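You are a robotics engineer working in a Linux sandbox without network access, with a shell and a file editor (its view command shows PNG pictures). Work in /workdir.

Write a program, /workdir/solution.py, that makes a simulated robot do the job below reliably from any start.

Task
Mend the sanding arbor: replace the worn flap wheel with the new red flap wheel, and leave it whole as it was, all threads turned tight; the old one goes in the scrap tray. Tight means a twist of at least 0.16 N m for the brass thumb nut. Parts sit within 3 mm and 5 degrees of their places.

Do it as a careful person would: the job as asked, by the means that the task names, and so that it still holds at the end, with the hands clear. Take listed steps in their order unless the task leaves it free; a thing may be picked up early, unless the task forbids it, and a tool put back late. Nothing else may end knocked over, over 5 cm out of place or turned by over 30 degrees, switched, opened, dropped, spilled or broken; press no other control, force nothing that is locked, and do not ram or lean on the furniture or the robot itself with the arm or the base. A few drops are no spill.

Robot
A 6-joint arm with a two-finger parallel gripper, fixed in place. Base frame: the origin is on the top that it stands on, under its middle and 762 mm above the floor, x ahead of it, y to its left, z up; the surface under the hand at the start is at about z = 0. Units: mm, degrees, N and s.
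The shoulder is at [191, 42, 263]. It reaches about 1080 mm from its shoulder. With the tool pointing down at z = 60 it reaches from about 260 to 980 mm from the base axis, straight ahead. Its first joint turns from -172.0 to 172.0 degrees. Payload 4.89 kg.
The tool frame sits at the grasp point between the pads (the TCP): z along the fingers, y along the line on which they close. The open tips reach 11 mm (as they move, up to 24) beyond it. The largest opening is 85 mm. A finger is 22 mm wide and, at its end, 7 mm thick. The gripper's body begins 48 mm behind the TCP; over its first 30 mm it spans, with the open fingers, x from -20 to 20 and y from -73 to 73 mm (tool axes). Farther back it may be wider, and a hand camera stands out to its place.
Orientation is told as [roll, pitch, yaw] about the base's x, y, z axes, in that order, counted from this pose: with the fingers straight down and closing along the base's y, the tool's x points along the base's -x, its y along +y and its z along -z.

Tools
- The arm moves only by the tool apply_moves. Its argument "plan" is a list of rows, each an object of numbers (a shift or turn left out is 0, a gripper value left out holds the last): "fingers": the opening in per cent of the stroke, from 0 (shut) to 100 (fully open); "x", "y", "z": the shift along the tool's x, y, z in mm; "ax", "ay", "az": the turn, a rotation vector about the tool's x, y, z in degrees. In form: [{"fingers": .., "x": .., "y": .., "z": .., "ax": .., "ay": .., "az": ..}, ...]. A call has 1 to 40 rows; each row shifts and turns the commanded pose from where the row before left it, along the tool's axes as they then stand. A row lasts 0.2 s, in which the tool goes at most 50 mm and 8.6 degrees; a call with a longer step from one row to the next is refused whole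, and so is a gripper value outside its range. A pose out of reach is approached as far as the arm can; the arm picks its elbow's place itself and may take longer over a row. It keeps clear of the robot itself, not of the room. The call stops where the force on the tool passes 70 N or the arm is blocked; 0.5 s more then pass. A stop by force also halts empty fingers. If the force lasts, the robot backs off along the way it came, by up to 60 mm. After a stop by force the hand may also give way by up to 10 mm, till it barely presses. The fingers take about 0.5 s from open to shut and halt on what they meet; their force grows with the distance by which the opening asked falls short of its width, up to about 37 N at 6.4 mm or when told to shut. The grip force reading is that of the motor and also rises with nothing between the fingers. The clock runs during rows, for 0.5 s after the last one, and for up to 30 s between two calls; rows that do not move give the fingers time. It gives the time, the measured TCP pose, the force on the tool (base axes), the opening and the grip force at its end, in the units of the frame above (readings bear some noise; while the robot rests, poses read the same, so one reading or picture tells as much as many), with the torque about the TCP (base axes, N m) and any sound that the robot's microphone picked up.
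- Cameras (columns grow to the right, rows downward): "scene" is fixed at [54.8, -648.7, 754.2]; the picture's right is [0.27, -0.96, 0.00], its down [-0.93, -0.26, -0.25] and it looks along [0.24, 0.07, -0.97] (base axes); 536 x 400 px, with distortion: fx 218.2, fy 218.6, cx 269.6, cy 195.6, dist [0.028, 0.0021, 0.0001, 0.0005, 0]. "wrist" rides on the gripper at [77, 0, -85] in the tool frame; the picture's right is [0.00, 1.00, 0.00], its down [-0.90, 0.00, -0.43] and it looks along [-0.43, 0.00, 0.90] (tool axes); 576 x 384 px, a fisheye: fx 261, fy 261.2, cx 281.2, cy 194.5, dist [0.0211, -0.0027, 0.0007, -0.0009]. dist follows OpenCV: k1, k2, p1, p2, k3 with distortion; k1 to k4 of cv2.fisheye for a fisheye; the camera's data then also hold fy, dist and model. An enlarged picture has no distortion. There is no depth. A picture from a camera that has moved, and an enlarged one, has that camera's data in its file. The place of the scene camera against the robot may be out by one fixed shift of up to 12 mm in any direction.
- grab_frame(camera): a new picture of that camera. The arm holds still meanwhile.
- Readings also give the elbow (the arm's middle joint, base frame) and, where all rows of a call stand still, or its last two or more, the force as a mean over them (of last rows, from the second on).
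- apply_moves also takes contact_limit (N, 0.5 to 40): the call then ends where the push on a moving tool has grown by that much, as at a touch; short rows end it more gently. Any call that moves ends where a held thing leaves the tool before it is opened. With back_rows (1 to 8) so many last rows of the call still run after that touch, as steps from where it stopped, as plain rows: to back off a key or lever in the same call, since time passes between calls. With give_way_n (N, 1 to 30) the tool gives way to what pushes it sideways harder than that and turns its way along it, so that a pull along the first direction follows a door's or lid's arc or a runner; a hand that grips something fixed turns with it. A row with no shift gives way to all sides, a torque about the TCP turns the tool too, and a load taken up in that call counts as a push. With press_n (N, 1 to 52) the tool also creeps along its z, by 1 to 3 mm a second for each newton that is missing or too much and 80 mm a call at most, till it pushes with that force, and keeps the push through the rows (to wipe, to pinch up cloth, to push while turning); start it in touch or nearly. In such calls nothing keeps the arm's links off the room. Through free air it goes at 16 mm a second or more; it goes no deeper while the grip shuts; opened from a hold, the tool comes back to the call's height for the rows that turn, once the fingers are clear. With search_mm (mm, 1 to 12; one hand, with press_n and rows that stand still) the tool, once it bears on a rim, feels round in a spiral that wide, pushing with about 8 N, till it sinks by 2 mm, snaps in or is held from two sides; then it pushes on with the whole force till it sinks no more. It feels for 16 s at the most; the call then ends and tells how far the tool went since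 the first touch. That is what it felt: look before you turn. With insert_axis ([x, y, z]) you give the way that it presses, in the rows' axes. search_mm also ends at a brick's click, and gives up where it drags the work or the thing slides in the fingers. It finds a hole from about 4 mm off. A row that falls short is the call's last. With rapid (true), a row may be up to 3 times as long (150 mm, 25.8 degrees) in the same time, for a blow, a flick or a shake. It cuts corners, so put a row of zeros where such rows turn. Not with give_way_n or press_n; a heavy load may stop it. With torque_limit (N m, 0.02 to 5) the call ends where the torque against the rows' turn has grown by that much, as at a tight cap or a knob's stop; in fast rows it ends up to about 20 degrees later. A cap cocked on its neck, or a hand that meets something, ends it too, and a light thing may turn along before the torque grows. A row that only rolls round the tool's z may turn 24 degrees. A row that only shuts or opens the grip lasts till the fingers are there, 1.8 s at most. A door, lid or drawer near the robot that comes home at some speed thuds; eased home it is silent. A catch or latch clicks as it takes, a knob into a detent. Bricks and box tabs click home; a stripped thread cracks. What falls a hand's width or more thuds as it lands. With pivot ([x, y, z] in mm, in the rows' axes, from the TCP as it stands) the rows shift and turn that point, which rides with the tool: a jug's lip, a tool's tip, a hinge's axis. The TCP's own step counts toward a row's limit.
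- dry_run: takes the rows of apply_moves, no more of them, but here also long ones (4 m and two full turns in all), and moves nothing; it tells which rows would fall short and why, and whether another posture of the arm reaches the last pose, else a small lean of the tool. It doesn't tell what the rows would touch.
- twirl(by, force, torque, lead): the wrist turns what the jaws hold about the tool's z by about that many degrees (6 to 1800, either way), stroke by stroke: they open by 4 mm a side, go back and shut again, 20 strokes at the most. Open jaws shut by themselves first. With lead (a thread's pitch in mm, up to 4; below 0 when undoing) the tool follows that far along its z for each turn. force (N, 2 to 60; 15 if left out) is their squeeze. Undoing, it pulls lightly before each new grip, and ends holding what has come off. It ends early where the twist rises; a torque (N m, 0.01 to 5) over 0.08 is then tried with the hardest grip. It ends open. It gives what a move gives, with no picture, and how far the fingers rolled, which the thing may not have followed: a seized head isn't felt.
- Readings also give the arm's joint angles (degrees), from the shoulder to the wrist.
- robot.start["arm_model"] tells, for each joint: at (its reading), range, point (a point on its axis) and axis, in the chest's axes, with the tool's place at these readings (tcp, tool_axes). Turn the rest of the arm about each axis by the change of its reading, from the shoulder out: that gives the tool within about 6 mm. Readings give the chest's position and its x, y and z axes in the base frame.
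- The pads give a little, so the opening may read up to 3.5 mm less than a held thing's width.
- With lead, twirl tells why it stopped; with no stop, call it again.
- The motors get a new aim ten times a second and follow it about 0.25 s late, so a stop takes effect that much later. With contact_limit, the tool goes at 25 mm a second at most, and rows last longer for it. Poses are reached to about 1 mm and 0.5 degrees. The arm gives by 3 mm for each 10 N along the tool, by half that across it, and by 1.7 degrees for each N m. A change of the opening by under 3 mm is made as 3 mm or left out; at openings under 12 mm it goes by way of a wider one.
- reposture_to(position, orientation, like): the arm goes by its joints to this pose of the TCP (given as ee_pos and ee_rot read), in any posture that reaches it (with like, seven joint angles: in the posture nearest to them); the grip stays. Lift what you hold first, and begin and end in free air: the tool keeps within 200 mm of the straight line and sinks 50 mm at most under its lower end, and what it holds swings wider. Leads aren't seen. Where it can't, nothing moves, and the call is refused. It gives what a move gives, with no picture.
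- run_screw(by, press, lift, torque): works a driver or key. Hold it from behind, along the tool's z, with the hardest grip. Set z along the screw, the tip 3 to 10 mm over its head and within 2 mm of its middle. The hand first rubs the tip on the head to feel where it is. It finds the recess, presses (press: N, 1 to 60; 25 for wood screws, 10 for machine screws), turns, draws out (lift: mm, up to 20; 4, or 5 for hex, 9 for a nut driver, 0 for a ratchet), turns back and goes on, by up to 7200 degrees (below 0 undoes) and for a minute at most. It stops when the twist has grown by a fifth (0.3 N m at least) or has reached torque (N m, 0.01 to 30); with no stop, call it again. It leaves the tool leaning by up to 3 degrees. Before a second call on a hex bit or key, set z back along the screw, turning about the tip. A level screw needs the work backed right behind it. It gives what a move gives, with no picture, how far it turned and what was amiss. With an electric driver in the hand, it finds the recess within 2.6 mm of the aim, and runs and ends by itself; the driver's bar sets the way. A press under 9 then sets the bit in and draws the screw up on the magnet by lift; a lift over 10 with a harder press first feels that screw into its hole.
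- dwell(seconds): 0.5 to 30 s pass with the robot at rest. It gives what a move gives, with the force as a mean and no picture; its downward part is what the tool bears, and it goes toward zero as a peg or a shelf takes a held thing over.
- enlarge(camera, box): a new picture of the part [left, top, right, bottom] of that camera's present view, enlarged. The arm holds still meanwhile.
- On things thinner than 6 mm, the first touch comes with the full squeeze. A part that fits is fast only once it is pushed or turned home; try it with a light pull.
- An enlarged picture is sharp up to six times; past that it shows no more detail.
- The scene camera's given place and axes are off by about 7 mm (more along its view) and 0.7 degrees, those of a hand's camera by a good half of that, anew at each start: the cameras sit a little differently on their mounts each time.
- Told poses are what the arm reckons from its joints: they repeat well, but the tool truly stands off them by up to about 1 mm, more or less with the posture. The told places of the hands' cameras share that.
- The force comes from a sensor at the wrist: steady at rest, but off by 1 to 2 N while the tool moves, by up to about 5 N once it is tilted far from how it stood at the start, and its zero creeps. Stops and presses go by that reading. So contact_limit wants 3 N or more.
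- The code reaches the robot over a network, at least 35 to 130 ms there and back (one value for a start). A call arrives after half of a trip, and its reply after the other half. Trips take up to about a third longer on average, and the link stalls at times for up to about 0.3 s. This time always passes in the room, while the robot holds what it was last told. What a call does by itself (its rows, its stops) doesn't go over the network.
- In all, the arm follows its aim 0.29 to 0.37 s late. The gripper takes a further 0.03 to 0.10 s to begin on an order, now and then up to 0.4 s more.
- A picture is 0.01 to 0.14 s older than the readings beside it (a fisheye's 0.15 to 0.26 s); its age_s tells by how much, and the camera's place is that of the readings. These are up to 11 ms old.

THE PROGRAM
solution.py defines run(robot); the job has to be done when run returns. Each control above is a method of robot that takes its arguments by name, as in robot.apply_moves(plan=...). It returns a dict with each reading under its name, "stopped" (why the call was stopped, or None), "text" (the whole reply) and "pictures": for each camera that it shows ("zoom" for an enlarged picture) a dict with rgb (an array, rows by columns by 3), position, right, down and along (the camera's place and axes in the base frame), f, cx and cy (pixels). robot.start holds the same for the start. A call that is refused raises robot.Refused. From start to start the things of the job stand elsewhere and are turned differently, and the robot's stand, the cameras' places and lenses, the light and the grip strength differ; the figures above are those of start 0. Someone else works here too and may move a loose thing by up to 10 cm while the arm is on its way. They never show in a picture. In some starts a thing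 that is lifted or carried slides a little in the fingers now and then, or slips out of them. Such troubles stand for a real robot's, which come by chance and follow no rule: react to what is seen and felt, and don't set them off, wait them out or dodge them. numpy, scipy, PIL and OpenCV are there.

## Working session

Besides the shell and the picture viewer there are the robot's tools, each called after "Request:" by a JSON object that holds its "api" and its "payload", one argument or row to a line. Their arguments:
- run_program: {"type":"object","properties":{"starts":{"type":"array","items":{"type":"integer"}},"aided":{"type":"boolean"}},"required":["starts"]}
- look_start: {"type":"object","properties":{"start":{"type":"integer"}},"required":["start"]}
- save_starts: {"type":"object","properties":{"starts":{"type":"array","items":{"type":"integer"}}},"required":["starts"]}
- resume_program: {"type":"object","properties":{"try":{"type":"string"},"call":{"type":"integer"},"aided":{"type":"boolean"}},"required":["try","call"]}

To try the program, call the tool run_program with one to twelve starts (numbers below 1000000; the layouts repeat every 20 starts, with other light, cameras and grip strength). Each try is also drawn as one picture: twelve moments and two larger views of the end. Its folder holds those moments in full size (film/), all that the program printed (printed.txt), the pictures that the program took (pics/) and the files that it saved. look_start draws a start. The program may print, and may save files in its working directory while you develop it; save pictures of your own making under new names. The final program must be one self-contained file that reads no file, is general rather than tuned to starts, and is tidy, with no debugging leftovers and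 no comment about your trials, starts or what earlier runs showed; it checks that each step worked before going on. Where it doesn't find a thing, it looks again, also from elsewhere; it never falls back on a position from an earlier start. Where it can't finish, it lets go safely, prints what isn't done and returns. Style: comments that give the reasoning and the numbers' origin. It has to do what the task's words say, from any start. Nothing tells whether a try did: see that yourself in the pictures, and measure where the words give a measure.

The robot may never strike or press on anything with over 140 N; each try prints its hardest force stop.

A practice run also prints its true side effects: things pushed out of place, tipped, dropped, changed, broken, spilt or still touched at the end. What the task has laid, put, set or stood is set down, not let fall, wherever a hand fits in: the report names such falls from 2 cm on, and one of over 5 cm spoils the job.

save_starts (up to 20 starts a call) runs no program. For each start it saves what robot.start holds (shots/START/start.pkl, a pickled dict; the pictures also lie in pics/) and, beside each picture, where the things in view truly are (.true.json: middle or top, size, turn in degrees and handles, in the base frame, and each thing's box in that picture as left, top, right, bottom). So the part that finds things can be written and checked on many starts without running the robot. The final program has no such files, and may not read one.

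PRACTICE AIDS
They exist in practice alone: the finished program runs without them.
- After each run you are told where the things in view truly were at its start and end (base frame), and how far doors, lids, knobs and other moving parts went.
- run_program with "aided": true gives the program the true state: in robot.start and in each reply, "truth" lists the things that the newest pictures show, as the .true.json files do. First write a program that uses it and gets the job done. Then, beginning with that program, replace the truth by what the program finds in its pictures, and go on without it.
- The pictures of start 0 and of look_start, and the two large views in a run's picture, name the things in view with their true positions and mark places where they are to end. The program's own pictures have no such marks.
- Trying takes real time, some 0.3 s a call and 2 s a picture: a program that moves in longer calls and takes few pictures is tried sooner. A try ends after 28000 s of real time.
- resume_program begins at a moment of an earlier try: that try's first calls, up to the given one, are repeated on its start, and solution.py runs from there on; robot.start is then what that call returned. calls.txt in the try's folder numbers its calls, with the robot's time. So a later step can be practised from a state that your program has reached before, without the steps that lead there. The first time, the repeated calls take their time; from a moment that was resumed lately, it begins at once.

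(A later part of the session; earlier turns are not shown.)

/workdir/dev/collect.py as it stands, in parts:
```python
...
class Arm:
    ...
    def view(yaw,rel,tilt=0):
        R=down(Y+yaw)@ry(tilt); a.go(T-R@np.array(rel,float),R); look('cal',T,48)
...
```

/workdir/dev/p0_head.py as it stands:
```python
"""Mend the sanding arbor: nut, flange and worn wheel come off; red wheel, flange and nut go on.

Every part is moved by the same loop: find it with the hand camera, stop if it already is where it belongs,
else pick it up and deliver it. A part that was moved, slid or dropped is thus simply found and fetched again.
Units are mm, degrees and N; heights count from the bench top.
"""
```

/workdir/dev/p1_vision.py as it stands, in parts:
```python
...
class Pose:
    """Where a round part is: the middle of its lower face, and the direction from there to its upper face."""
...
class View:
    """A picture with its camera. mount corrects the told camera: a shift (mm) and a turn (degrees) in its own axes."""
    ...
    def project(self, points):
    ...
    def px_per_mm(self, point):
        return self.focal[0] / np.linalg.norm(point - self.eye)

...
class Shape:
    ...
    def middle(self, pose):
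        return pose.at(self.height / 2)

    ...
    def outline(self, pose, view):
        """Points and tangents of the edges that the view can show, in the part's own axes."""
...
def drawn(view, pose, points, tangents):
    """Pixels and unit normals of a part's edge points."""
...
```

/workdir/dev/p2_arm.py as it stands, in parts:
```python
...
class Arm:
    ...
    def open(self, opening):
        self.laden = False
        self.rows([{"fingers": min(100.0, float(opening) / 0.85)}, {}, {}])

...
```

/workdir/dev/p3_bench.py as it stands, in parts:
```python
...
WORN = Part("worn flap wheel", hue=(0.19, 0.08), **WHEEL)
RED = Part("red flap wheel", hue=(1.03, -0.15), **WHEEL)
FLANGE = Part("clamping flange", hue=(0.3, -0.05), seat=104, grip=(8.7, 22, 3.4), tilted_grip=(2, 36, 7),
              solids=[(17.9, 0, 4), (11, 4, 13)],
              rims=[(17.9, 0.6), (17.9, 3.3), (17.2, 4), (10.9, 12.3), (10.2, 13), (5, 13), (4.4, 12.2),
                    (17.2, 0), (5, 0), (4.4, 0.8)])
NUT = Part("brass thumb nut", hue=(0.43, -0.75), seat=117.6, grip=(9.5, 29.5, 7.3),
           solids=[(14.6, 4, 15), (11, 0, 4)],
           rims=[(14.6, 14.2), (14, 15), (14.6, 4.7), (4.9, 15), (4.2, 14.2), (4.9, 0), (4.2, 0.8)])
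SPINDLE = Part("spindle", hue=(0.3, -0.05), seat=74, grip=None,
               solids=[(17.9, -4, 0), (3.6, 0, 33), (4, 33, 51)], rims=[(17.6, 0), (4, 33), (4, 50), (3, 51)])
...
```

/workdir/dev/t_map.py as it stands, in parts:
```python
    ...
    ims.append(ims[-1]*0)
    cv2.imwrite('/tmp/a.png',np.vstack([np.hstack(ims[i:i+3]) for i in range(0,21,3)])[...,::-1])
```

View /workdir/runs/012_start5/film.png

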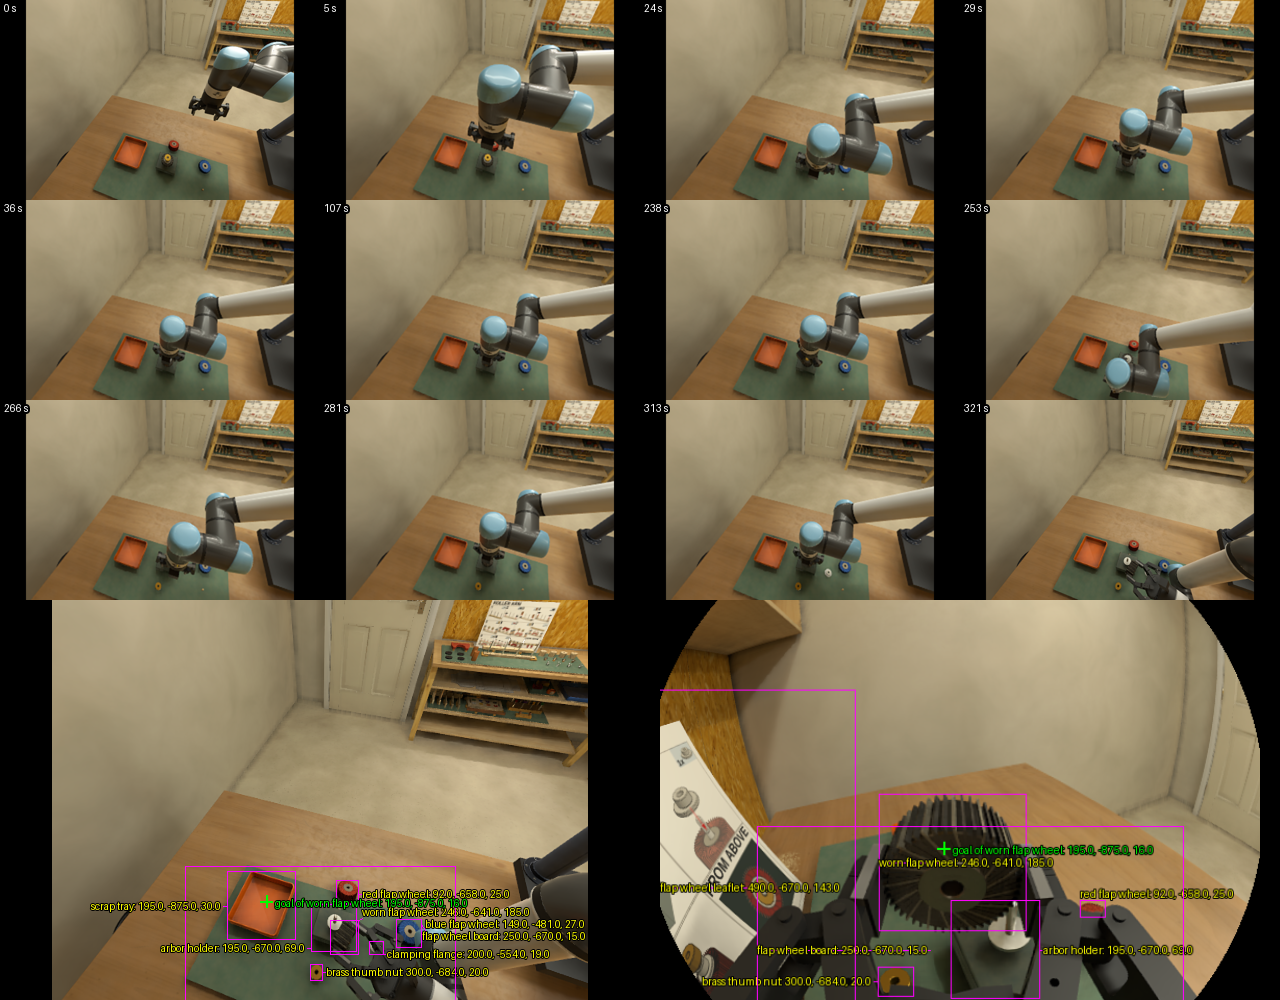

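```bash
cd /workdir && cat > dev/tools.py <<'E'
import sys,pickle,json,glob,time,os; sys.path.insert(0,'/workdir/dev')
os.system('cd /workdir && cat dev/p0_head.py dev/p1_vision.py dev/p2_arm.py dev/p3_bench.py dev/p4_job.py > dev/core.py')
from core import *
np.set_printoptions(precision=2,suppress=True,linewidth=200)
PARTS={p.name:p for p in (NUT,FLANGE,RED,WORN,SPINDLE)}
def view_of(run,d):
    f=glob.glob(f"{run}/pics/{d['n']:03d}_*.png")[0]
    return View(dict(d,rgb=cv2.imread(f)[...,::-1].copy()),d['mount'],d['hand'])
def fits(run): return pickle.load(open(run+'/fits.pkl','rb'))
def overlay(shape,view,pose,im=None,col=(0,255,255),crop=None,size=300,text=''):
    im=view.rgb.copy() if im is None else im
    px,_=drawn(view,pose,*shape.outline(pose,view))
    for u,v in px:
        if abs(u)<5000 and abs(v)<5000: cv2.circle(im,(int(u*16),int(v*16)),12,col,-1,cv2.LINE_AA,4)
    if crop:
        m=shape.middle(pose); k=int(crop*view.px_per_mm(m)); u=np.clip(view.project(m),0,im.shape[0]).astype(int)
        im=np.pad(im,((k,k),(k,k),(0,0)))[u[1]:u[1]+2*k,u[0]:u[0]+2*k]
    im=cv2.resize(im,(size,size),interpolation=cv2.INTER_AREA); cv2.putText(im,text,(3,14),0,.42,(255,255,0),1,cv2.LINE_AA)
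    return im
def grid(ims,cols,name='/tmp/a.png'):
    ims=list(ims); ims+=[ims[0]*0]*(-len(ims)%cols)
    cv2.imwrite(name,np.vstack([np.hstack(ims[i:i+cols]) for i in range(0,len(ims),cols)])[...,::-1])
E
cat > /tmp/t.py <<'E'
import sys; sys.path.insert(0,'dev')
from tools import *
ims=[]
for run,ns in (('runs/012_start0',(74,76)),('runs/012_start2',(43,45))):
    for r in fits(run):
        for d in r['views']:
            if d['n'] in ns:
                p=Pose(*r['fit']); part=PARTS[r['part']]
                if p.tilt<20: ims.append(overlay(part,view_of(run,d),p,crop=part.radius+10,size=390))
grid(ims,4)
E
python /tmp/t.py
```

```text
Traceback (most recent call last):
  File "/tmp/t.py", line 9, in <module>
    if p.tilt<20: ims.append(overlay(part,view_of(run,d),p,crop=part.radius+10,size=390))
                                          ~~~~~~~^^^^^^^
  File "/workdir/dev/tools.py", line 7, in view_of
    f=glob.glob(f"{run}/pics/{d['n']:03d}_*.png")[0]
      ~~~~~~~~~~~~~~~~~~~~~~~~~~~~~~~~~~~~~~~~~~~^^^
IndexError: list index out of range
```

View /tmp/a.png

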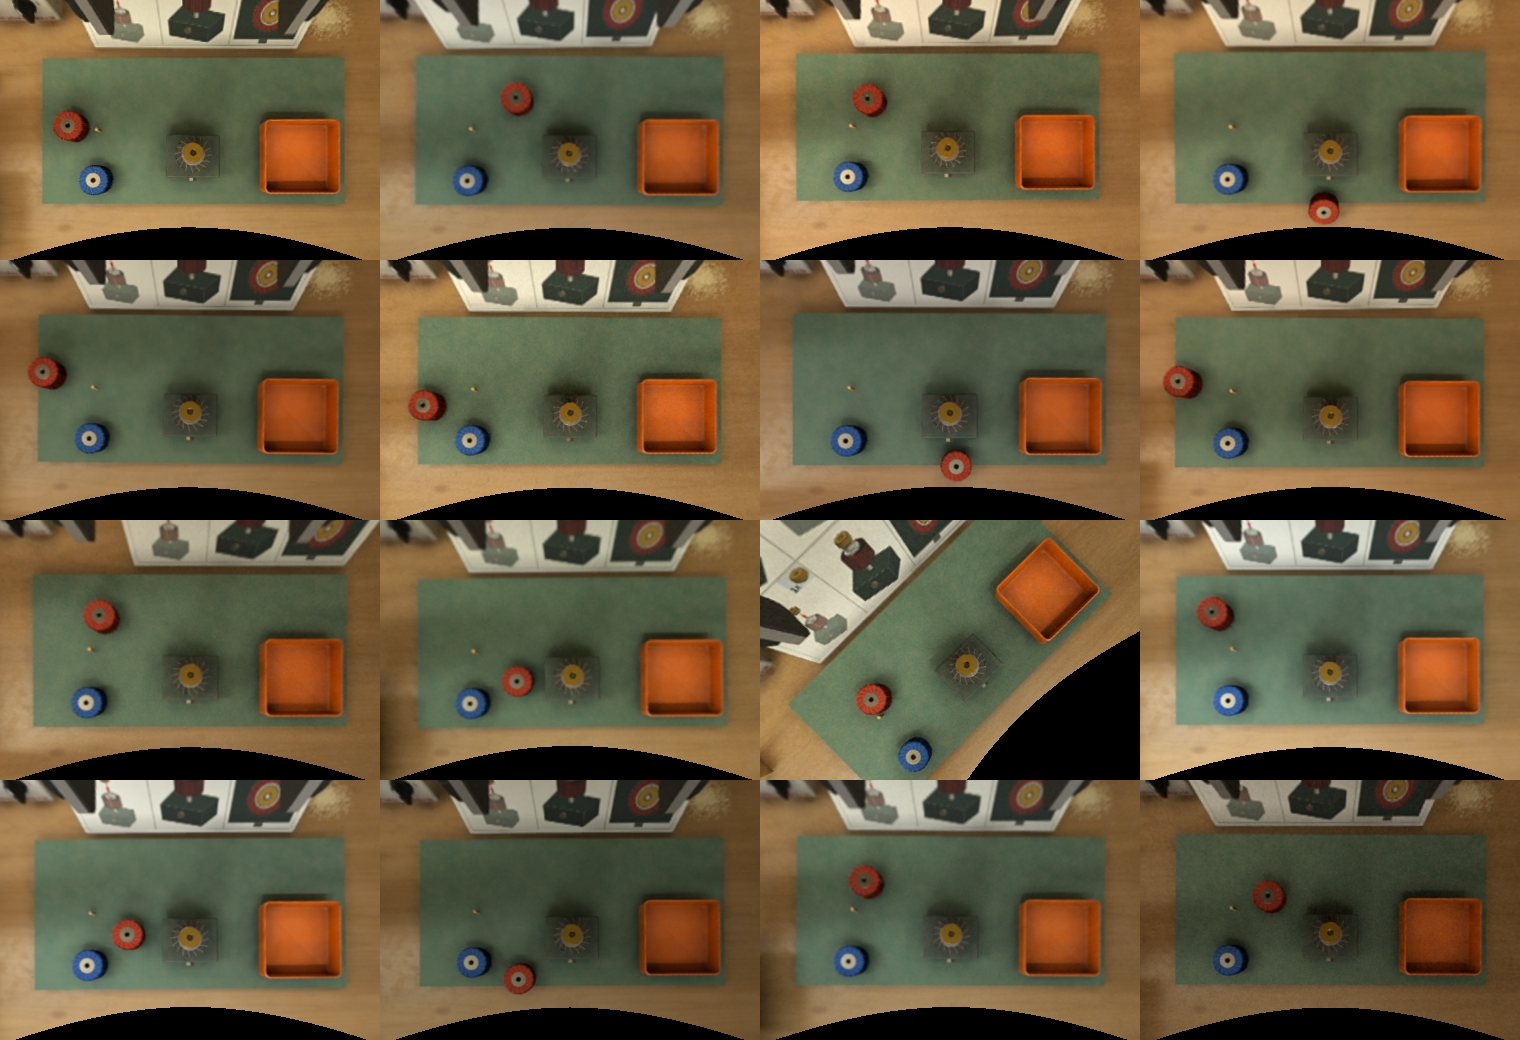

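```bash
cd /workdir && ls runs/012_start2/pics | head -30 | tr '\n' ' '; head -8 runs/012_start2/calls.txt | cut -c1-150; ls runs/012_start0/pics | wc -l; du -sh runs/012_start0; df -h . | tail -1
```

```text
000_scene.json 000_scene.png 000_wrist.json 000_wrist.png 003_wrist.json 003_wrist.png 006_wrist.json 006_wrist.png 007_zoom.json 007_zoom.png 009_zoom.json 009_zoom.png 011_zoom.json 011_zoom.png 014_zoom.json 014_zoom.png 017_zoom.json 017_zoom.png 019_zoom.json 019_zoom.png 022_zoom.json 022_zoom.png 024_zoom.json 024_zoom.png 026_zoom.json 026_zoom.png 030_zoom.json 030_zoom.png 042_zoom.json 042_zoom.png 1 1.3 s apply_moves
2 4.4 s apply_moves
3 4.5 s grab_frame
4 5.9 s apply_moves
5 6.0 s grab_frame
6 6.2 s enlarge
7 7.9 s apply_moves
8 8.0 s enlarge
152
30M	runs/012_start0
/dev/vda        252G  2.0G   80G   3% /
```

```bash
cd /workdir && ls && wc -l dev/*.py && cat dev/build.sh && cat dev/p0_head.py dev/p1_vision.py
```

```text
__pycache__
dev
pics
runs
shots
solution.py
start0
    71 dev/aided2.py
    48 dev/base.py
    88 dev/collect.py
  1139 dev/core.py
    63 dev/hook.py
     6 dev/p0_head.py
   383 dev/p1_vision.py
   149 dev/p2_arm.py
   123 dev/p3_bench.py
   478 dev/p4_job.py
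    12 dev/sheet.py
    36 dev/t_geom.py
    25 dev/t_map.py
    50 dev/t_prof.py
    22 dev/tools.py
  2693 total
#!/bin/bash
# build.sh final | dev [extra hook files]
cd /workdir
cat dev/p0_head.py dev/p1_vision.py dev/p2_arm.py dev/p3_bench.py dev/p4_job.py > dev/core.py
if [ "$1" = final ]; then cp dev/core.py solution.py; else shift; cat dev/core.py dev/hook.py "$@" > solution.py; fi
python -m py_compile solution.py && wc -l solution.py
"""Mend the sanding arbor: nut, flange and worn wheel come off; red wheel, flange and nut go on.

Every part is moved by the same loop: find it with the hand camera, stop if it already is where it belongs,
else pick it up and deliver it. A part that was moved, slid or dropped is thus simply found and fetched again.
Units are mm, degrees and N; heights count from the bench top.
"""
import cv2
import numpy as np
from scipy.ndimage import map_coordinates
from scipy.optimize import least_squares
from scipy.spatial import cKDTree
from scipy.spatial.transform import Rotation

UP = np.array([0.0, 0.0, 1.0])


# ---------------------------------------------------------------- geometry

def unit(v):
    return np.asarray(v, float) / np.linalg.norm(v)


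def turn(axis, degrees):
    return Rotation.from_rotvec(unit(axis) * np.radians(degrees)).as_matrix()


def angle(a, b):
    return np.degrees(np.arctan2(np.linalg.norm(np.cross(a, b)), np.dot(a, b)))


def swing(a, b):
    """The shortest rotation that takes direction a to direction b."""
    normal = np.cross(a, b)
    if np.linalg.norm(normal) < 1e-9:
        normal = np.cross(a, [0.6, 0.8, 0])
    return turn(normal, angle(a, b))


def wrap(degrees):
    return (degrees + 180) % 360 - 180


def at_height(point, z):
    return np.array([point[0], point[1], z], float)


def gap(a, b):
    """Distance as seen from above."""
    return float(np.hypot(a[0] - b[0], a[1] - b[1]))


def hand_down(yaw, pitch=0.0):
    """Tool axes (as columns), fingers down. A positive pitch about the closing line raises the camera's side."""
    return turn(UP, yaw) @ turn([0, 1, 0], pitch) @ np.diag([-1.0, 1.0, -1.0])


def yaw_of(axes):
    return np.degrees(np.arctan2(-axes[0, 1], axes[1, 1]))


def tip_reach(opening):
    """How far the finger tips stand beyond the TCP: they swing on 57 mm links, from 11 mm (open) to 24."""
    return np.sqrt(56.8 ** 2 - (opening / 2 - 5.3) ** 2) - 32.3


class Pose:
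    """Where a round part is: the middle of its lower face, and the direction from there to its upper face."""

    def __init__(self, foot, axis=UP, score=0.0):
        self.foot, self.axis, self.score = np.array(foot, float), unit(axis), score

    def at(self, height):
        return self.foot + height * self.axis

    @property
    def tilt(self):
        return angle(self.axis, UP)

    def seen_from(self, origin, axes):
        return Pose((self.foot - origin) @ axes, self.axis @ axes, self.score)

    def carried_by(self, origin, axes):
        return Pose(origin + axes @ self.foot, axes @ self.axis, self.score)


# ---------------------------------------------------------------- pictures

class View:
    """A picture with its camera. mount corrects the told camera: a shift (mm) and a turn (degrees) in its own axes."""

    def __init__(self, picture, mount=np.zeros(6), hand=None):
        self.data, self.rgb, self.hand = picture, picture.get("rgb"), hand
        self.focal = np.array([picture["f"], picture.get("fy", picture["f"])])
        self.middle = np.array([picture["cx"], picture["cy"]])
        self.model = picture.get("model")
        self.tensors = {}
        self.remount(mount)

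    def remount(self, mount):
        told = Rotation.from_matrix(np.array([self.data[k] for k in ("right", "down", "along")]).T).as_matrix()
        self.eye = np.asarray(self.data["position"]) + told @ mount[:3]
        self.axes = told @ Rotation.from_rotvec(mount[3:], degrees=True).as_matrix()

    def project(self, points):
        v = (np.asarray(points, float) - self.eye) @ self.axes
        k = self.data.get("dist")
        if self.model == "fisheye":
            r = np.hypot(v[..., 0], v[..., 1]) + 1e-9
            t = np.arctan2(r, v[..., 2])
            flat = v[..., :2] * (t * np.polyval([k[3], k[2], k[1], k[0], 1], np.minimum(t, 1.4) ** 2) / r)[..., None]
        else:
            flat = v[..., :2] / np.maximum(v[..., 2:], 1e-3)
            if self.model == "radial":
                flat = flat * np.polyval([k[4], k[1], k[0], 1], np.minimum((flat ** 2).sum(-1), 4))[..., None]
        return flat * self.focal + self.middle

    def ray(self, pixel):
        flat = (np.asarray(pixel, float) - self.middle) / self.focal
        if self.model:
            undistort = cv2.fisheye.undistortPoints if self.model == "fisheye" else cv2.undistortPoints
            flat = undistort(flat.reshape(1, 1, 2), np.eye(3), np.asarray(self.data["dist"], float)).ravel()
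        return self.axes @ unit([flat[0], flat[1], 1])

    def on_level(self, pixel, z):
        ray = self.ray(pixel)
        return self.eye + ray * (z - self.eye[2]) / ray[2]

    def px_per_mm(self, point):
        return self.focal[0] / np.linalg.norm(point - self.eye)

    def shows(self, pixels, margin=2):
        height, width = self.rgb.shape[:2]
        return ((pixels > margin) & (pixels < np.array([width, height]) - 1 - margin)).all(-1)

    def behind_fingers(self, points):
        """Which points the hand's own fingers (22 mm wide, 7 thick at the end, then thicker) hide."""
        if self.hand is None:
            return np.zeros(len(points), bool)
        tcp, axes, opening = self.hand
        eye, local = (self.eye - tcp) @ axes, (points - tcp) @ axes
        hidden = np.zeros(len(points), bool)
        for x in np.linspace(-11.5, 11.5, 7):
            share = (x - eye[0]) / np.minimum(local[:, 0] - eye[0], -1e-6)
            _, y, z = (eye + share[:, None] * (local - eye)).T
            back, side = tip_reach(opening) + 1 - z, np.abs(y) - opening / 2
            hidden |= (share < 1) & (back > 0) & (side > -0.7) & (side < 8 + 0.7 * back)
        return hidden

    def tensor(self, blur):
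        """The colour structure tensor (xx, xy, yy): edges of any colour or polarity, as bare metal needs.

        The square root evens out dark and bright; the unit is the picture's median gradient, that is its grain.
        """
        blur = max(0.8, round(blur * 2) / 2)
        if blur not in self.tensors:
            image = cv2.GaussianBlur(np.sqrt(self.rgb.astype(np.float32) + 4), (0, 0), blur)
            gx, gy = (cv2.Sobel(image, cv2.CV_32F, *order) for order in ((1, 0), (0, 1)))
            field = np.stack([(gx * gx).sum(2), (gx * gy).sum(2), (gy * gy).sum(2)])
            self.tensors[blur] = field / (np.percentile(field[0] + field[2], 30) + 0.05 / blur)
        return self.tensors[blur]


def hues(rgb):
    """log(red / green) and log(blue / green): brightness drops out, and a colour cast is a constant shift."""
    logs = np.log(rgb.astype(np.float32) + 8)
    return logs[..., [0, 2]] - logs[..., 1:2]


class Chart:
    """A picture redrawn as a square map of the level on which centre lies."""

    def __init__(self, view, centre, half, cell):
        steps = np.arange(-half, half, cell) + cell / 2
        self.cell = cell
        self.points = centre + np.stack(np.meshgrid(steps, steps, [0.0]), -1)[:, :, 0]
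        pixels = view.project(self.points).astype(np.float32)
        self.seen = view.shows(pixels) & ((self.points - view.eye) @ view.axes[:, 2] > 0)
        self.seen &= ~view.behind_fingers(self.points.reshape(-1, 3)).reshape(self.seen.shape)
        smooth = cv2.GaussianBlur(view.rgb, (0, 0), max(0.6, 0.4 * cell * view.px_per_mm(centre)))
        self.rgb = cv2.remap(smooth, pixels, None, cv2.INTER_LINEAR)
        self.hue = hues(self.rgb)

    def green(self):
        """A warm or cold cast moves the two hues against each other, so their sum marks green in any light."""
        return self.seen & (self.hue.sum(-1) < -0.24) & (self.hue[..., 0] < 0.08) & (self.hue[..., 1] < -0.05)

    def blobs(self, mask, least):
        """The points of each patch of at least that area, largest first; thin lines don't count."""
        mask = cv2.morphologyEx((mask & self.seen).astype(np.uint8), cv2.MORPH_OPEN, np.ones((3, 3)))
        count, labels, stats, _ = cv2.connectedComponentsWithStats(mask)
        kept = [i for i in range(1, count) if stats[i, cv2.CC_STAT_AREA] * self.cell ** 2 >= least]
        return sorted((self.points[labels == i] for i in kept), key=len, reverse=True)


class Shape:
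    """A turned part: stacked cylinders (radius, from, to) and the circles (radius, height) that show as edges."""

    def __init__(self, solids, rims):
        self.solids, self.rims = solids, rims
        self.radius = max(r for r, _, _ in solids)
        self.height = max(top for _, _, top in solids)

    def middle(self, pose):
        return pose.at(self.height / 2)

    def lowest(self, pose):
        lean = np.sin(np.radians(pose.tilt))
        return min(pose.at(z)[2] - r * lean for r, *ends in self.solids for z in ends)

    def highest(self, pose):
        lean = np.sin(np.radians(pose.tilt))
        return max(pose.at(z)[2] + r * lean for r, *ends in self.solids for z in ends)

    def around(self, middle, axis):
        return Pose(middle - unit(axis) * self.height / 2, axis)

    def outline(self, pose, view):
        """Points and tangents of the edges that the view can show, in the part's own axes."""
        frame = swing(UP, pose.axis)
        eye = (view.eye - pose.foot) @ frame
        points, tangents = [], []
        for r, z in self.rims:
            a = np.linspace(0, 2 * np.pi, int(24 + 3 * min(r, 16)), endpoint=False)
            points.append(np.c_[r * np.cos(a), r * np.sin(a), np.full(len(a), z)])
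            tangents.append(np.c_[-np.sin(a), np.cos(a), 0 * a])
        for r, low, high in self.solids:
            reach = np.hypot(eye[0], eye[1])
            if reach > r + 15 and high - low > 5:
                z = np.arange(low + 1.5, high - 1, 1.5)
                for a in np.arctan2(eye[1], eye[0]) + np.array([-1, 1]) * np.arccos(r / reach):
                    points.append(np.c_[np.full(len(z), r * np.cos(a)), np.full(len(z), r * np.sin(a)), z])
                    tangents.append(np.tile(UP, (len(z), 1)))
        points, tangents = np.vstack(points), np.vstack(tangents)
        toward = (eye - points) / np.linalg.norm(eye - points, axis=1)[:, None]
        path = points[:, None] + toward[:, None] * np.geomspace(0.4, 70, 36)[:, None]
        radial, z = np.hypot(path[..., 0], path[..., 1]), path[..., 2]
        seen = np.ones(len(points), bool)
        for r, low, high in self.solids:
            seen &= ~((radial < r - 0.5) & (z > low + 0.3) & (z < high - 0.4)).any(1)
        world = pose.foot + points @ frame.T
        seen &= ~view.behind_fingers(world)
        return points[seen], tangents[seen]


def drawn(view, pose, points, tangents):
    """Pixels and unit normals of a part's edge points."""
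    frame = swing(UP, pose.axis)
    pixels = view.project(pose.foot + points @ frame.T)
    along = view.project(pose.foot + (points + 0.1 * tangents) @ frame.T) - pixels
    along /= np.linalg.norm(along, axis=1)[:, None] + 1e-9
    return pixels, along[:, ::-1] * [1, -1]


def slide(shape, view, pose, reach, blur_mm=0.5):
    """Shift the outline over the picture by up to reach mm to where most edges run along it.

    Returns the pixel that the part's middle goes to, and the agreement there (0 to 1).
    """
    middle = shape.middle(pose)
    scale = view.px_per_mm(middle)
    xx, xy, yy = view.tensor(blur_mm * scale)
    step = max(1, int(blur_mm * scale * 0.8))
    field = ((xx - yy + 2j * xy) / (xx + yy + 40))[::step, ::step]
    pixels, normals = drawn(view, pose, *shape.outline(pose, view))
    near = view.shows(pixels, -reach * scale)
    if near.sum() < 20:
        return view.project(middle), 0.0
    n = int(reach * scale / step) + 1
    field = np.pad(field, 2 * n + 2)
    votes = np.zeros((2 * n + 1, 2 * n + 1))
    for (u, v), (nx, ny) in zip(np.rint(pixels[near] / step).astype(int) + n + 2, normals[near]):
        votes += (field[v:v + 2 * n + 1, u:u + 2 * n + 1] * complex(nx, -ny) ** 2).real
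    v, u = np.unravel_index(votes.argmax(), votes.shape)
    return view.project(middle) + step * np.array([u - n, v - n]), votes.max() / len(pixels)


def snap(view, pixels, normals, scale, spread):
    """For each outline point: the offset (px) along its normal to the likeliest edge, and that edge's weight."""
    offsets = np.linspace(-2.5, 2.5, 31) * spread * scale
    path = pixels[:, None] + normals[:, None] * offsets[:, None]
    xx, xy, yy = (map_coordinates(part, [path[..., 1], path[..., 0]], order=1, mode="nearest")
                  for part in view.tensor(0.3 * spread * scale))
    nx, ny = normals[:, :1], normals[:, 1:]
    across = nx * nx * xx + 2 * nx * ny * xy + ny * ny * yy
    left, here, right = (np.sqrt(np.maximum(across[:, i:29 + i], 0)) for i in range(3))
    clear = np.clip((2 * across - xx - yy) / (xx + yy + 40), 0, 1)[:, 1:-1]
    merit = clear * ((here >= left) & (here > right)) * np.exp(-0.5 * (offsets[1:-1] / (spread * scale)) ** 2)
    rows, best = np.arange(len(pixels)), (merit * here ** 0.3).argmax(1)
    left, here, right = left[rows, best], here[rows, best], right[rows, best]
    between = np.clip(0.5 * (right - left) / np.maximum(2 * here - left - right, 1e-6), -0.5, 0.5)
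    return offsets[best + 1] + between * (offsets[1] - offsets[0]), merit[rows, best] * view.shows(pixels)


def refine(shape, views, pose, belief=None, spreads=(1.2, 0.8, 0.5, 0.3, 0.3)):
    """Pull a pose onto the edges in the views, with a search band (mm) that narrows.

    belief(pose) gives further residuals, each in units of its standard deviation. The score of the result is
    the share of the outline that has an edge on it.
    """
    for spread in spreads:
        frame, middle = swing(UP, pose.axis), shape.middle(pose)
        terms = []
        for view in views:
            points, tangents = shape.outline(pose, view)
            pixels, normals = drawn(view, pose, points, tangents)
            scale = view.px_per_mm(middle)
            offsets, weights = snap(view, pixels, normals, scale, max(spread, 0.9 / scale))
            terms.append((view, points, pixels + normals * offsets[:, None], normals / scale, weights))

        def moved(x):
            tipped = Rotation.from_rotvec(frame[:, :2] @ x[3:], degrees=True).as_matrix() @ frame
            return shape.around(middle + x[:3], tipped[:, 2]), tipped

        def residuals(x):
            trial, tipped = moved(x)
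            # Neighbouring edge points err together, so each counts as if good to 1 mm only.
            parts = [np.sqrt(w) * ((view.project(trial.foot + p @ tipped.T) - goal) * n).sum(1)
                     for view, p, goal, n, w in terms]
            return np.concatenate(parts + [0.02 * x] + ([belief(trial)] if belief else []))

        x, base = np.zeros(5), residuals(np.zeros(5))
        slopes = np.array([(residuals(x + 0.01 * e) - base) / 0.01 for e in np.eye(5)]).T
        pose = moved(np.linalg.lstsq(slopes, -base, rcond=None)[0])[0]
    weights = np.concatenate([term[4] for term in terms])
    pose.score = float(weights.sum() / max(len(weights), 40))
    return pose


def standing(z, within=0.3):
    """The belief that a part stands upright on a face at height z."""
    return lambda pose: np.r_[pose.axis[:2] / np.radians(0.3), (pose.foot[2] - z) / within]


def find_level(shape, view, guess, reach, belief):
    """Fit a part that is within reach of the guess, about as high and turned alike."""
    pose = guess
    for limit, blur in ((reach, 0.8), (3, 0.4)):
        pixel, _ = slide(shape, view, pose, limit, blur)
        pose = shape.around(view.on_level(pixel, shape.middle(pose)[2]), pose.axis)
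    return refine(shape, [view], pose, belief)


def slide_in_all(shape, views, pose, reach, blur):
    """Slide the outline in each view and put the part where the rays meet; rays that miss each other cost score."""
    found = [slide(shape, view, pose, reach, blur) for view in views]
    across = [np.eye(3) - np.outer(ray, ray) for ray in (view.ray(px) for view, (px, _) in zip(views, found))]
    middle = np.linalg.lstsq(sum(across), sum(a @ view.eye for a, view in zip(across, views)), rcond=None)[0]
    miss = max(np.linalg.norm(a @ (middle - view.eye)) for a, view in zip(across, views))
    if miss > 3 or abs(middle[2] - shape.middle(pose)[2]) > 30:
        return Pose(pose.foot, pose.axis, 0.0)
    result = shape.around(middle, pose.axis)
    result.score = np.mean([score for _, score in found])
    return result


def find_any(shape, views, guesses, reach):
    """The best fit from two views, starting from the few guesses that slide into the best agreement."""
    rough = sorted((slide_in_all(shape, views, guess, reach, 1.0) for guess in guesses), key=lambda p: -p.score)
    fits = []
    for pose in rough[:5]:
        if pose.score > 0:
            pose = refine(shape, views, pose, spreads=(2, 1.5, 1.2))
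            fits.append(refine(shape, views, slide_in_all(shape, views, pose, 3, 0.4)))
    return max(fits, key=lambda p: p.score, default=Pose(guesses[0].foot))


def calibrate(shape, views, guess):
    """The hand camera's true seat, and a standing part's place, from views of it with the hand turned and shifted.

    The seat is believed to be as told within 2.5 mm across the view, 5 mm along it and 0.4 degrees.
    """
    x, z = np.r_[np.zeros(6), guess.foot[:2]], guess.foot[2]
    for reach, within in ((16, 3), (4, 1), (2, 0.3)):
        fits, rays = [], []
        for view in views:
            view.remount(x[:6])
            fits.append(find_level(shape, view, Pose([*x[6:], z]), reach, standing(z, within)))
            rays.append(unit((fits[-1].at(shape.height) - view.eye) @ view.axes))

        def residuals(x):
            parts = [x[:6] / [2.5, 2.5, 5, 0.4, 0.4, 0.4]]
            for view, ray in zip(views, rays):
                view.remount(x[:6])
                parts.append(np.cross((np.r_[x[6:], z + shape.height] - view.eye) @ view.axes, ray) / 0.15)
            return np.concatenate(parts)

        x = least_squares(residuals, x, loss="soft_l1").x
    miss = 0.15 * np.abs(residuals(x)[6:]).max()
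    return x[:6], Pose([*x[6:], z], UP, np.median([fit.score for fit in fits])), miss
```

```bash
cd /workdir && cat dev/p2_arm.py dev/p3_bench.py
```

```text
# ---------------------------------------------------------------- the arm

class Setback(Exception):
    """A step went wrong in a way that looking again may mend."""


class GiveUp(Exception):
    """The job can't be finished."""


class Arm:
    """Moves given as goals in the base frame, and pictures aimed at points."""

    def __init__(self, robot):
        self.robot, self.model = robot, robot.start["arm_model"]
        self.chest = np.array(robot.start["chest position"])
        self.mount, self.laden = np.zeros(6), False
        self.note(robot.start)
        self.aim = self.axes
        self.lens = robot.start["pictures"]["wrist"]
        camera = View(self.lens)
        self.eye, self.eye_axes = (camera.eye - self.tcp) @ self.axes, self.axes.T @ camera.axes

    def note(self, reply):
        self.tcp, self.joints = np.array(reply["ee_pos"], float), np.array(reply["joint angles"], float)
        self.axes = Rotation.from_euler("xyz", reply["ee_rot"], degrees=True).as_matrix() @ hand_down(0)
        self.opening, self.twist = reply["gripper_width"], -reply["moment"][2]
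        self.force = np.array(reply.get("mean force", reply["ft_force"]), float)
        self.stopped = reply["stopped"] or ""
        # The thinnest grip, on the flange's hub, is 22 mm.
        if self.laden and (self.opening < 15 or "left the tool" in self.stopped):
            self.laden = False
            raise Setback("the part slipped out of the fingers")
        return reply

    def chain(self, joints):
        """The joints' points and axes, and the tool's place and axes, at these joint angles."""
        rotation, shift, points, axes = np.eye(3), self.chest, [], []
        for point, axis, change in zip(self.model["point"], self.model["axis"], np.subtract(joints, self.model["at"])):
            points.append(rotation @ point + shift)
            axes.append(rotation @ axis)
            rotation = rotation @ Rotation.from_rotvec(np.multiply(axis, change), degrees=True).as_matrix()
            shift = points[-1] - rotation @ point
        tool_axes = rotation @ np.transpose(self.model["tool_axes"])
        return np.array(points), np.array(axes), rotation @ self.model["tcp"] + shift, tool_axes

    def posture(self, tcp, axes):
        """Joint angles for a pose, by Newton steps from the present ones; None if the joints' ranges don't allow it."""
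        joints = self.joints.copy()
        joints[6] -= wrap(yaw_of(axes) - yaw_of(self.axes))
        for _ in range(30):
            points, lines, at, turned = self.chain(joints)
            miss = np.r_[tcp - at, 300 * Rotation.from_matrix(axes @ turned.T).as_rotvec()]
            if np.linalg.norm(miss) < 1:
                joints[6] = wrap(joints[6])
                low, high = np.transpose(self.model["range"])
                return joints if np.all((low == high) | ((joints > low + 3) & (joints < high - 3))) else None
            step = np.linalg.lstsq(np.c_[np.cross(lines, at - points), 300 * lines].T, miss, rcond=None)[0]
            joints += np.degrees(step) * min(1, 0.4 / np.abs(step).max())
        return None

    def rows(self, plan, **options):
        """Run rows. True if they ended at a touch; any other early end is a setback."""
        for first in range(0, len(plan), 40):
            self.note(self.robot.apply_moves(plan=plan[first:first + 40], **options))
            if self.stopped and not options:
                raise Setback(self.stopped)
            if self.stopped:
                return True
        return False

    def move(self, goal, axes=None, step=45, opening=None, **options):
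        """Go straight to a pose, rolling the way round that the last joint allows. True if it ended at a touch."""
        self.aim = self.aim if axes is None else axes
        roll, end = wrap(yaw_of(self.aim) - yaw_of(self.axes)), self.posture(goal, self.aim)
        if end is not None:
            roll += 360 * round((self.joints[6] + end[0] - self.joints[0] - roll - end[6]) / 360)
        rest = Rotation.from_matrix((turn(UP, roll) @ self.axes).T @ self.aim).as_rotvec(degrees=True)
        way = goal - self.tcp
        count = int(max(np.linalg.norm(way) / step, (abs(roll) + np.linalg.norm(rest)) / 8)) + 1
        plan, before = [], self.axes
        for share in np.arange(1, count + 1) / count:
            after = turn(UP, roll * share) @ self.axes @ Rotation.from_rotvec(rest * share, degrees=True).as_matrix()
            row = np.r_[way @ before / count, Rotation.from_matrix(before.T @ after).as_rotvec(degrees=True)]
            plan.append(dict(zip(("x", "y", "z", "ax", "ay", "az"), map(float, row))))
            before = after
        if opening is not None:
            plan[0]["fingers"] = min(100.0, float(opening) / 0.85)
        # Two rows at rest let the arm catch up, so that the force is a mean and the next picture isn't stale.
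        touched = self.rows(plan + [{}, {}], **options)
        if not touched and np.linalg.norm(goal - self.tcp) > 8:
            raise Setback("the hand didn't get to its goal")
        return touched

    def settle(self, goal, axes=None):
        """A move with corrections, for a pose is reached only to 1 mm and the bores have 0.4 mm of play."""
        for _ in range(4):
            self.move(goal, axes)
            if gap(goal, self.tcp) < 0.45:
                break

    def rise(self, z):
        if self.tcp[2] < z - 3:
            self.move(at_height(self.tcp, z))

    def shut(self):
        self.rows([{"fingers": 0}, {}, {}])

    def open(self, opening):
        self.laden = False
        self.rows([{"fingers": min(100.0, float(opening) / 0.85)}, {}, {}])

    def twirl(self, by, **options):
        """Turn the nut; returns how far the fingers rolled. The hand may end with another yaw."""
        self.laden = False
        reply = self.note(self.robot.twirl(by=float(by), **options))
        self.laden = self.opening < 35
        self.aim = hand_down(yaw_of(self.axes))
        return abs(reply.get("fingers rolled", 0))

    def look(self, point=None, radius=0):
        """The hand camera's whole picture, or an enlargement of radius mm round a point."""
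        if point is None:
            picture = self.robot.grab_frame(camera="wrist")["pictures"]["wrist"]
        else:
            now = dict(zip(("right", "down", "along"), (self.axes @ self.eye_axes).T))
            whole = View({**self.lens, **now, "position": self.tcp + self.axes @ self.eye}, self.mount)
            # A box of 96 px is enlarged six times, beyond which there is no more detail.
            half = int(np.clip(radius * whole.px_per_mm(point), 48, 150))
            u, v = np.clip(whole.project(point), half, np.array(whole.rgb.shape[1::-1]) - half).astype(int).tolist()
            box = [u - half, v - half, u + half, v + half]
            picture = self.robot.enlarge(camera="wrist", box=box)["pictures"]["zoom"]
        return View(picture, self.mount, (self.tcp, self.axes, self.opening))

    def unfold(self, toward):
        """An arm that reaches backward over its shoulder can't stretch far: swing it round to face a point.

        It goes by upright, drawn-in postures 40 degrees apart, which keep the hand high above the bench.
        """
        if self.joints[1] > -50:
            return
        self.move(self.tcp + 120 * UP)
        first, last = self.joints[0], np.degrees(np.arctan2(toward[1], toward[0]))
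        for count, base in enumerate(np.linspace(first, last, int(abs(last - first) / 40) + 2)[1:]):
            like = [float(q) for q in (base, *((-28, 0, 112, 84) if count else (-15, 0, 90, 75)), 90, base)]
            self.note(self.robot.reposture_to(position=self.chain(like)[2].tolist(), orientation=[0, 0, 0], like=like))
        self.aim = hand_down(0)


# ---------------------------------------------------------------- the parts and the bench

class Part(Shape):
    """A part of the arbor.

    hue is its colour less the mat's, seat the height of its lower face when mounted. A grip is the height on the
    part where the pads bear, the width there, and how far the finger tips go past that height.
    """

    def __init__(self, name, solids, rims, hue, seat, grip, tilted_grip=None):
        super().__init__(solids, rims)
        self.name, self.hue, self.seat = name, np.array(hue), seat
        self.grip, self.tilted_grip = grip, tilted_grip or grip


# The sizes are those of the parts themselves; most rims come in pairs, being the two edges of a 0.7 mm chamfer.
WHEEL = dict(solids=[(29, 0, 28.5)] + [(13.7, 28.5, 30)], seat=74, grip=(15, 58, 5),
             rims=[(13.7, 30), (5.1, 30), (4.4, 29.3), (26.5, 28.5), (13.7, 0), (5.1, 0), (4.4, 0.7)])
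WORN = Part("worn flap wheel", hue=(0.19, 0.08), **WHEEL)
RED = Part("red flap wheel", hue=(1.03, -0.15), **WHEEL)
FLANGE = Part("clamping flange", hue=(0.3, -0.05), seat=104, grip=(8.7, 22, 3.4), tilted_grip=(2, 36, 7),
              solids=[(17.9, 0, 4), (11, 4, 13)],
              rims=[(17.9, 0.6), (17.9, 3.3), (17.2, 4), (10.9, 12.3), (10.2, 13), (5, 13), (4.4, 12.2),
                    (17.2, 0), (5, 0), (4.4, 0.8)])
NUT = Part("brass thumb nut", hue=(0.43, -0.75), seat=117.6, grip=(9.5, 29.5, 7.3),
           solids=[(14.6, 4, 15), (11, 0, 4)],
           rims=[(14.6, 14.2), (14, 15), (14.6, 4.7), (4.9, 15), (4.2, 14.2), (4.9, 0), (4.2, 0.8)])
SPINDLE = Part("spindle", hue=(0.3, -0.05), seat=74, grip=None,
               solids=[(17.9, -4, 0), (3.6, 0, 33), (4, 33, 51)], rims=[(17.6, 0), (4, 33), (4, 50), (3, 51)])
TRAY_HUE = np.array([0.83, -0.59])
MAT_TOP, TRAY_FLOOR, TRAY_RIM, HOLDER_TOP, SPINDLE_TIP = 12, 16, 47, 57, 125
HOLDER_HALF, TRAY_HALF = np.array([42, 52]), 70
PITCH = 1.25
# Travel height of the TCP: a held wheel hangs 30 mm below it and has to pass over the spindle.
CLEAR = 175


def likely_mats(pictures):
    """Places and headings where a green patch like the 620 x 300 mm mat lies within reach, best first."""
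    charts = [Chart(View(picture), MAT_TOP * UP, 1300, 10) for picture in pictures]
    green, points = sum(chart.green().astype(np.float32) for chart in charts), charts[0].points
    offsets = np.stack(np.meshgrid(*[np.arange(-420, 421, 10)] * 2, [0]), -1)[:, :, 0]
    headings, scores = np.arange(0, 180, 15), []
    for heading in headings:
        beyond = (np.abs(offsets @ turn(UP, heading))[..., :2] - [150, 310]).max(-1)
        scores.append(cv2.filter2D(green, -1, ((beyond < 0) - 0.5 * ((beyond > 20) & (beyond < 80))).astype(np.float32)))
    reach = np.hypot(points[..., 0], points[..., 1])
    best = np.max(scores, 0) * (reach > 300) * (reach < 1000)
    for _ in range(3):
        cell = np.unravel_index(best.argmax(), best.shape)
        if best[cell] > 100:
            yield points[cell], headings[np.argmax(scores, 0)[cell]]
        best[np.linalg.norm(points - points[cell], axis=-1) < 300] = 0


def box_distance(points, half):
    """Signed distance, seen from above, to an upright box round the origin."""
    beyond = np.abs(points[..., :2]) - half
    return np.linalg.norm(np.maximum(beyond, 0), axis=-1) + np.minimum(beyond.max(-1), 0)


def hand_points(opening):
    """Points on the hand's outside in tool axes: the fingers, which thicken toward the knuckles, camera and wrist."""
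    points = [(x * min(11 + 0.15 * back, 20), side * (opening / 2 + out), tip_reach(opening) - back)
              for back in (0, 10, 25, 45, 70, 95) for out in (0, min(7 + 0.55 * max(back - 10, 0), 38))
              for x in (-1, 0, 1) for side in (-1, 1)]
    for a in np.radians(np.arange(0, 360, 30)):
        points += [(r * np.cos(a), r * np.sin(a), z) for r, z in ((40, -85), (45, -130), (50, -180), (60, -240))]
        points += [(77 + r * np.cos(a), r * np.sin(a), z) for r, z in ((18, -58), (32, -85), (25, -115))]
    return np.array(points)


class Bench:
    """The mat and what stands on it. The mat's axes: x toward the back, where the leaflet leans, y along it."""

    def __init__(self, middle, heading, half=(150, 310)):
        # The robot works from the front.
        self.yaw = heading if middle @ turn(UP, heading)[:, 0] > 0 else heading + 180
        self.middle, self.axes, self.half = at_height(middle, 0), turn(UP, self.yaw), np.array(half)
        self.hue = self.tray = self.arbor = None

    def local(self, points, origin=None):
        return (points - at_height(self.middle if origin is None else origin, 0)) @ self.axes

    def place(self, x, y, z):
        return self.middle + self.axes @ [x, y, z]

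    def on_mat(self, points, margin=0):
        return box_distance(self.local(points), self.half) < -margin

    def in_tray(self, points, margin=0):
        return box_distance(self.local(points, self.tray), TRAY_HALF) < -margin

    def floor(self, points):
        """Height of what a thing would rest on."""
        on_holder = box_distance(self.local(points, self.arbor), HOLDER_HALF - 2) < 0
        return np.select([on_holder, self.in_tray(points), self.on_mat(points)], [HOLDER_TOP, TRAY_FLOOR, MAT_TOP], 0)

    def coloured(self, chart, hue, within):
        """Where a chart has this colour, short of the leaflet, which pictures the same parts."""
        near = self.on_mat(chart.points, -250) & (self.local(chart.points)[..., 0] < self.half[0] + 30)
        return near & (np.linalg.norm(chart.hue - self.hue - hue, axis=-1) < within)

    def clutter(self, view, centre, half):
        """Points of the mat that something covers, the tray aside."""
        chart = Chart(view, at_height(centre, MAT_TOP + 12), half, 2)
        covered = ~self.coloured(chart, 0, 0.17) & self.on_mat(chart.points, 12) & ~self.in_tray(chart.points, -12)
        return np.vstack(chart.blobs(covered, 30) + [np.empty((0, 3))])

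    def clearance(self, points, clutter, stack_top):
        """The least distance from these points to anything that stands on the bench."""
        local, from_arbor = self.local(points), self.local(points, self.arbor)
        radial = np.hypot(from_arbor[:, 0], from_arbor[:, 1])
        uprights = [(box_distance(from_arbor, HOLDER_HALF), HOLDER_TOP), (radial - 30, stack_top),
                    (radial - 16, SPINDLE_TIP + 8), (self.half[0] + 20 - local[:, 0], 600),
                    (np.abs(box_distance(self.local(points, self.tray), TRAY_HALF)) - 4, TRAY_RIM),
                    # Drill bits stand in a rack beyond the mat's end.
                    (np.maximum(self.half[1] + 90 - np.abs(local[:, 1]), 40 - local[:, 0]), 125)]
        if len(clutter):
            uprights.append((cKDTree(clutter[:, :2]).query(points[:, :2])[0] - 2, MAT_TOP + 32))
        return min(np.maximum(beside, points[:, 2] - top).min() for beside, top in uprights)
```

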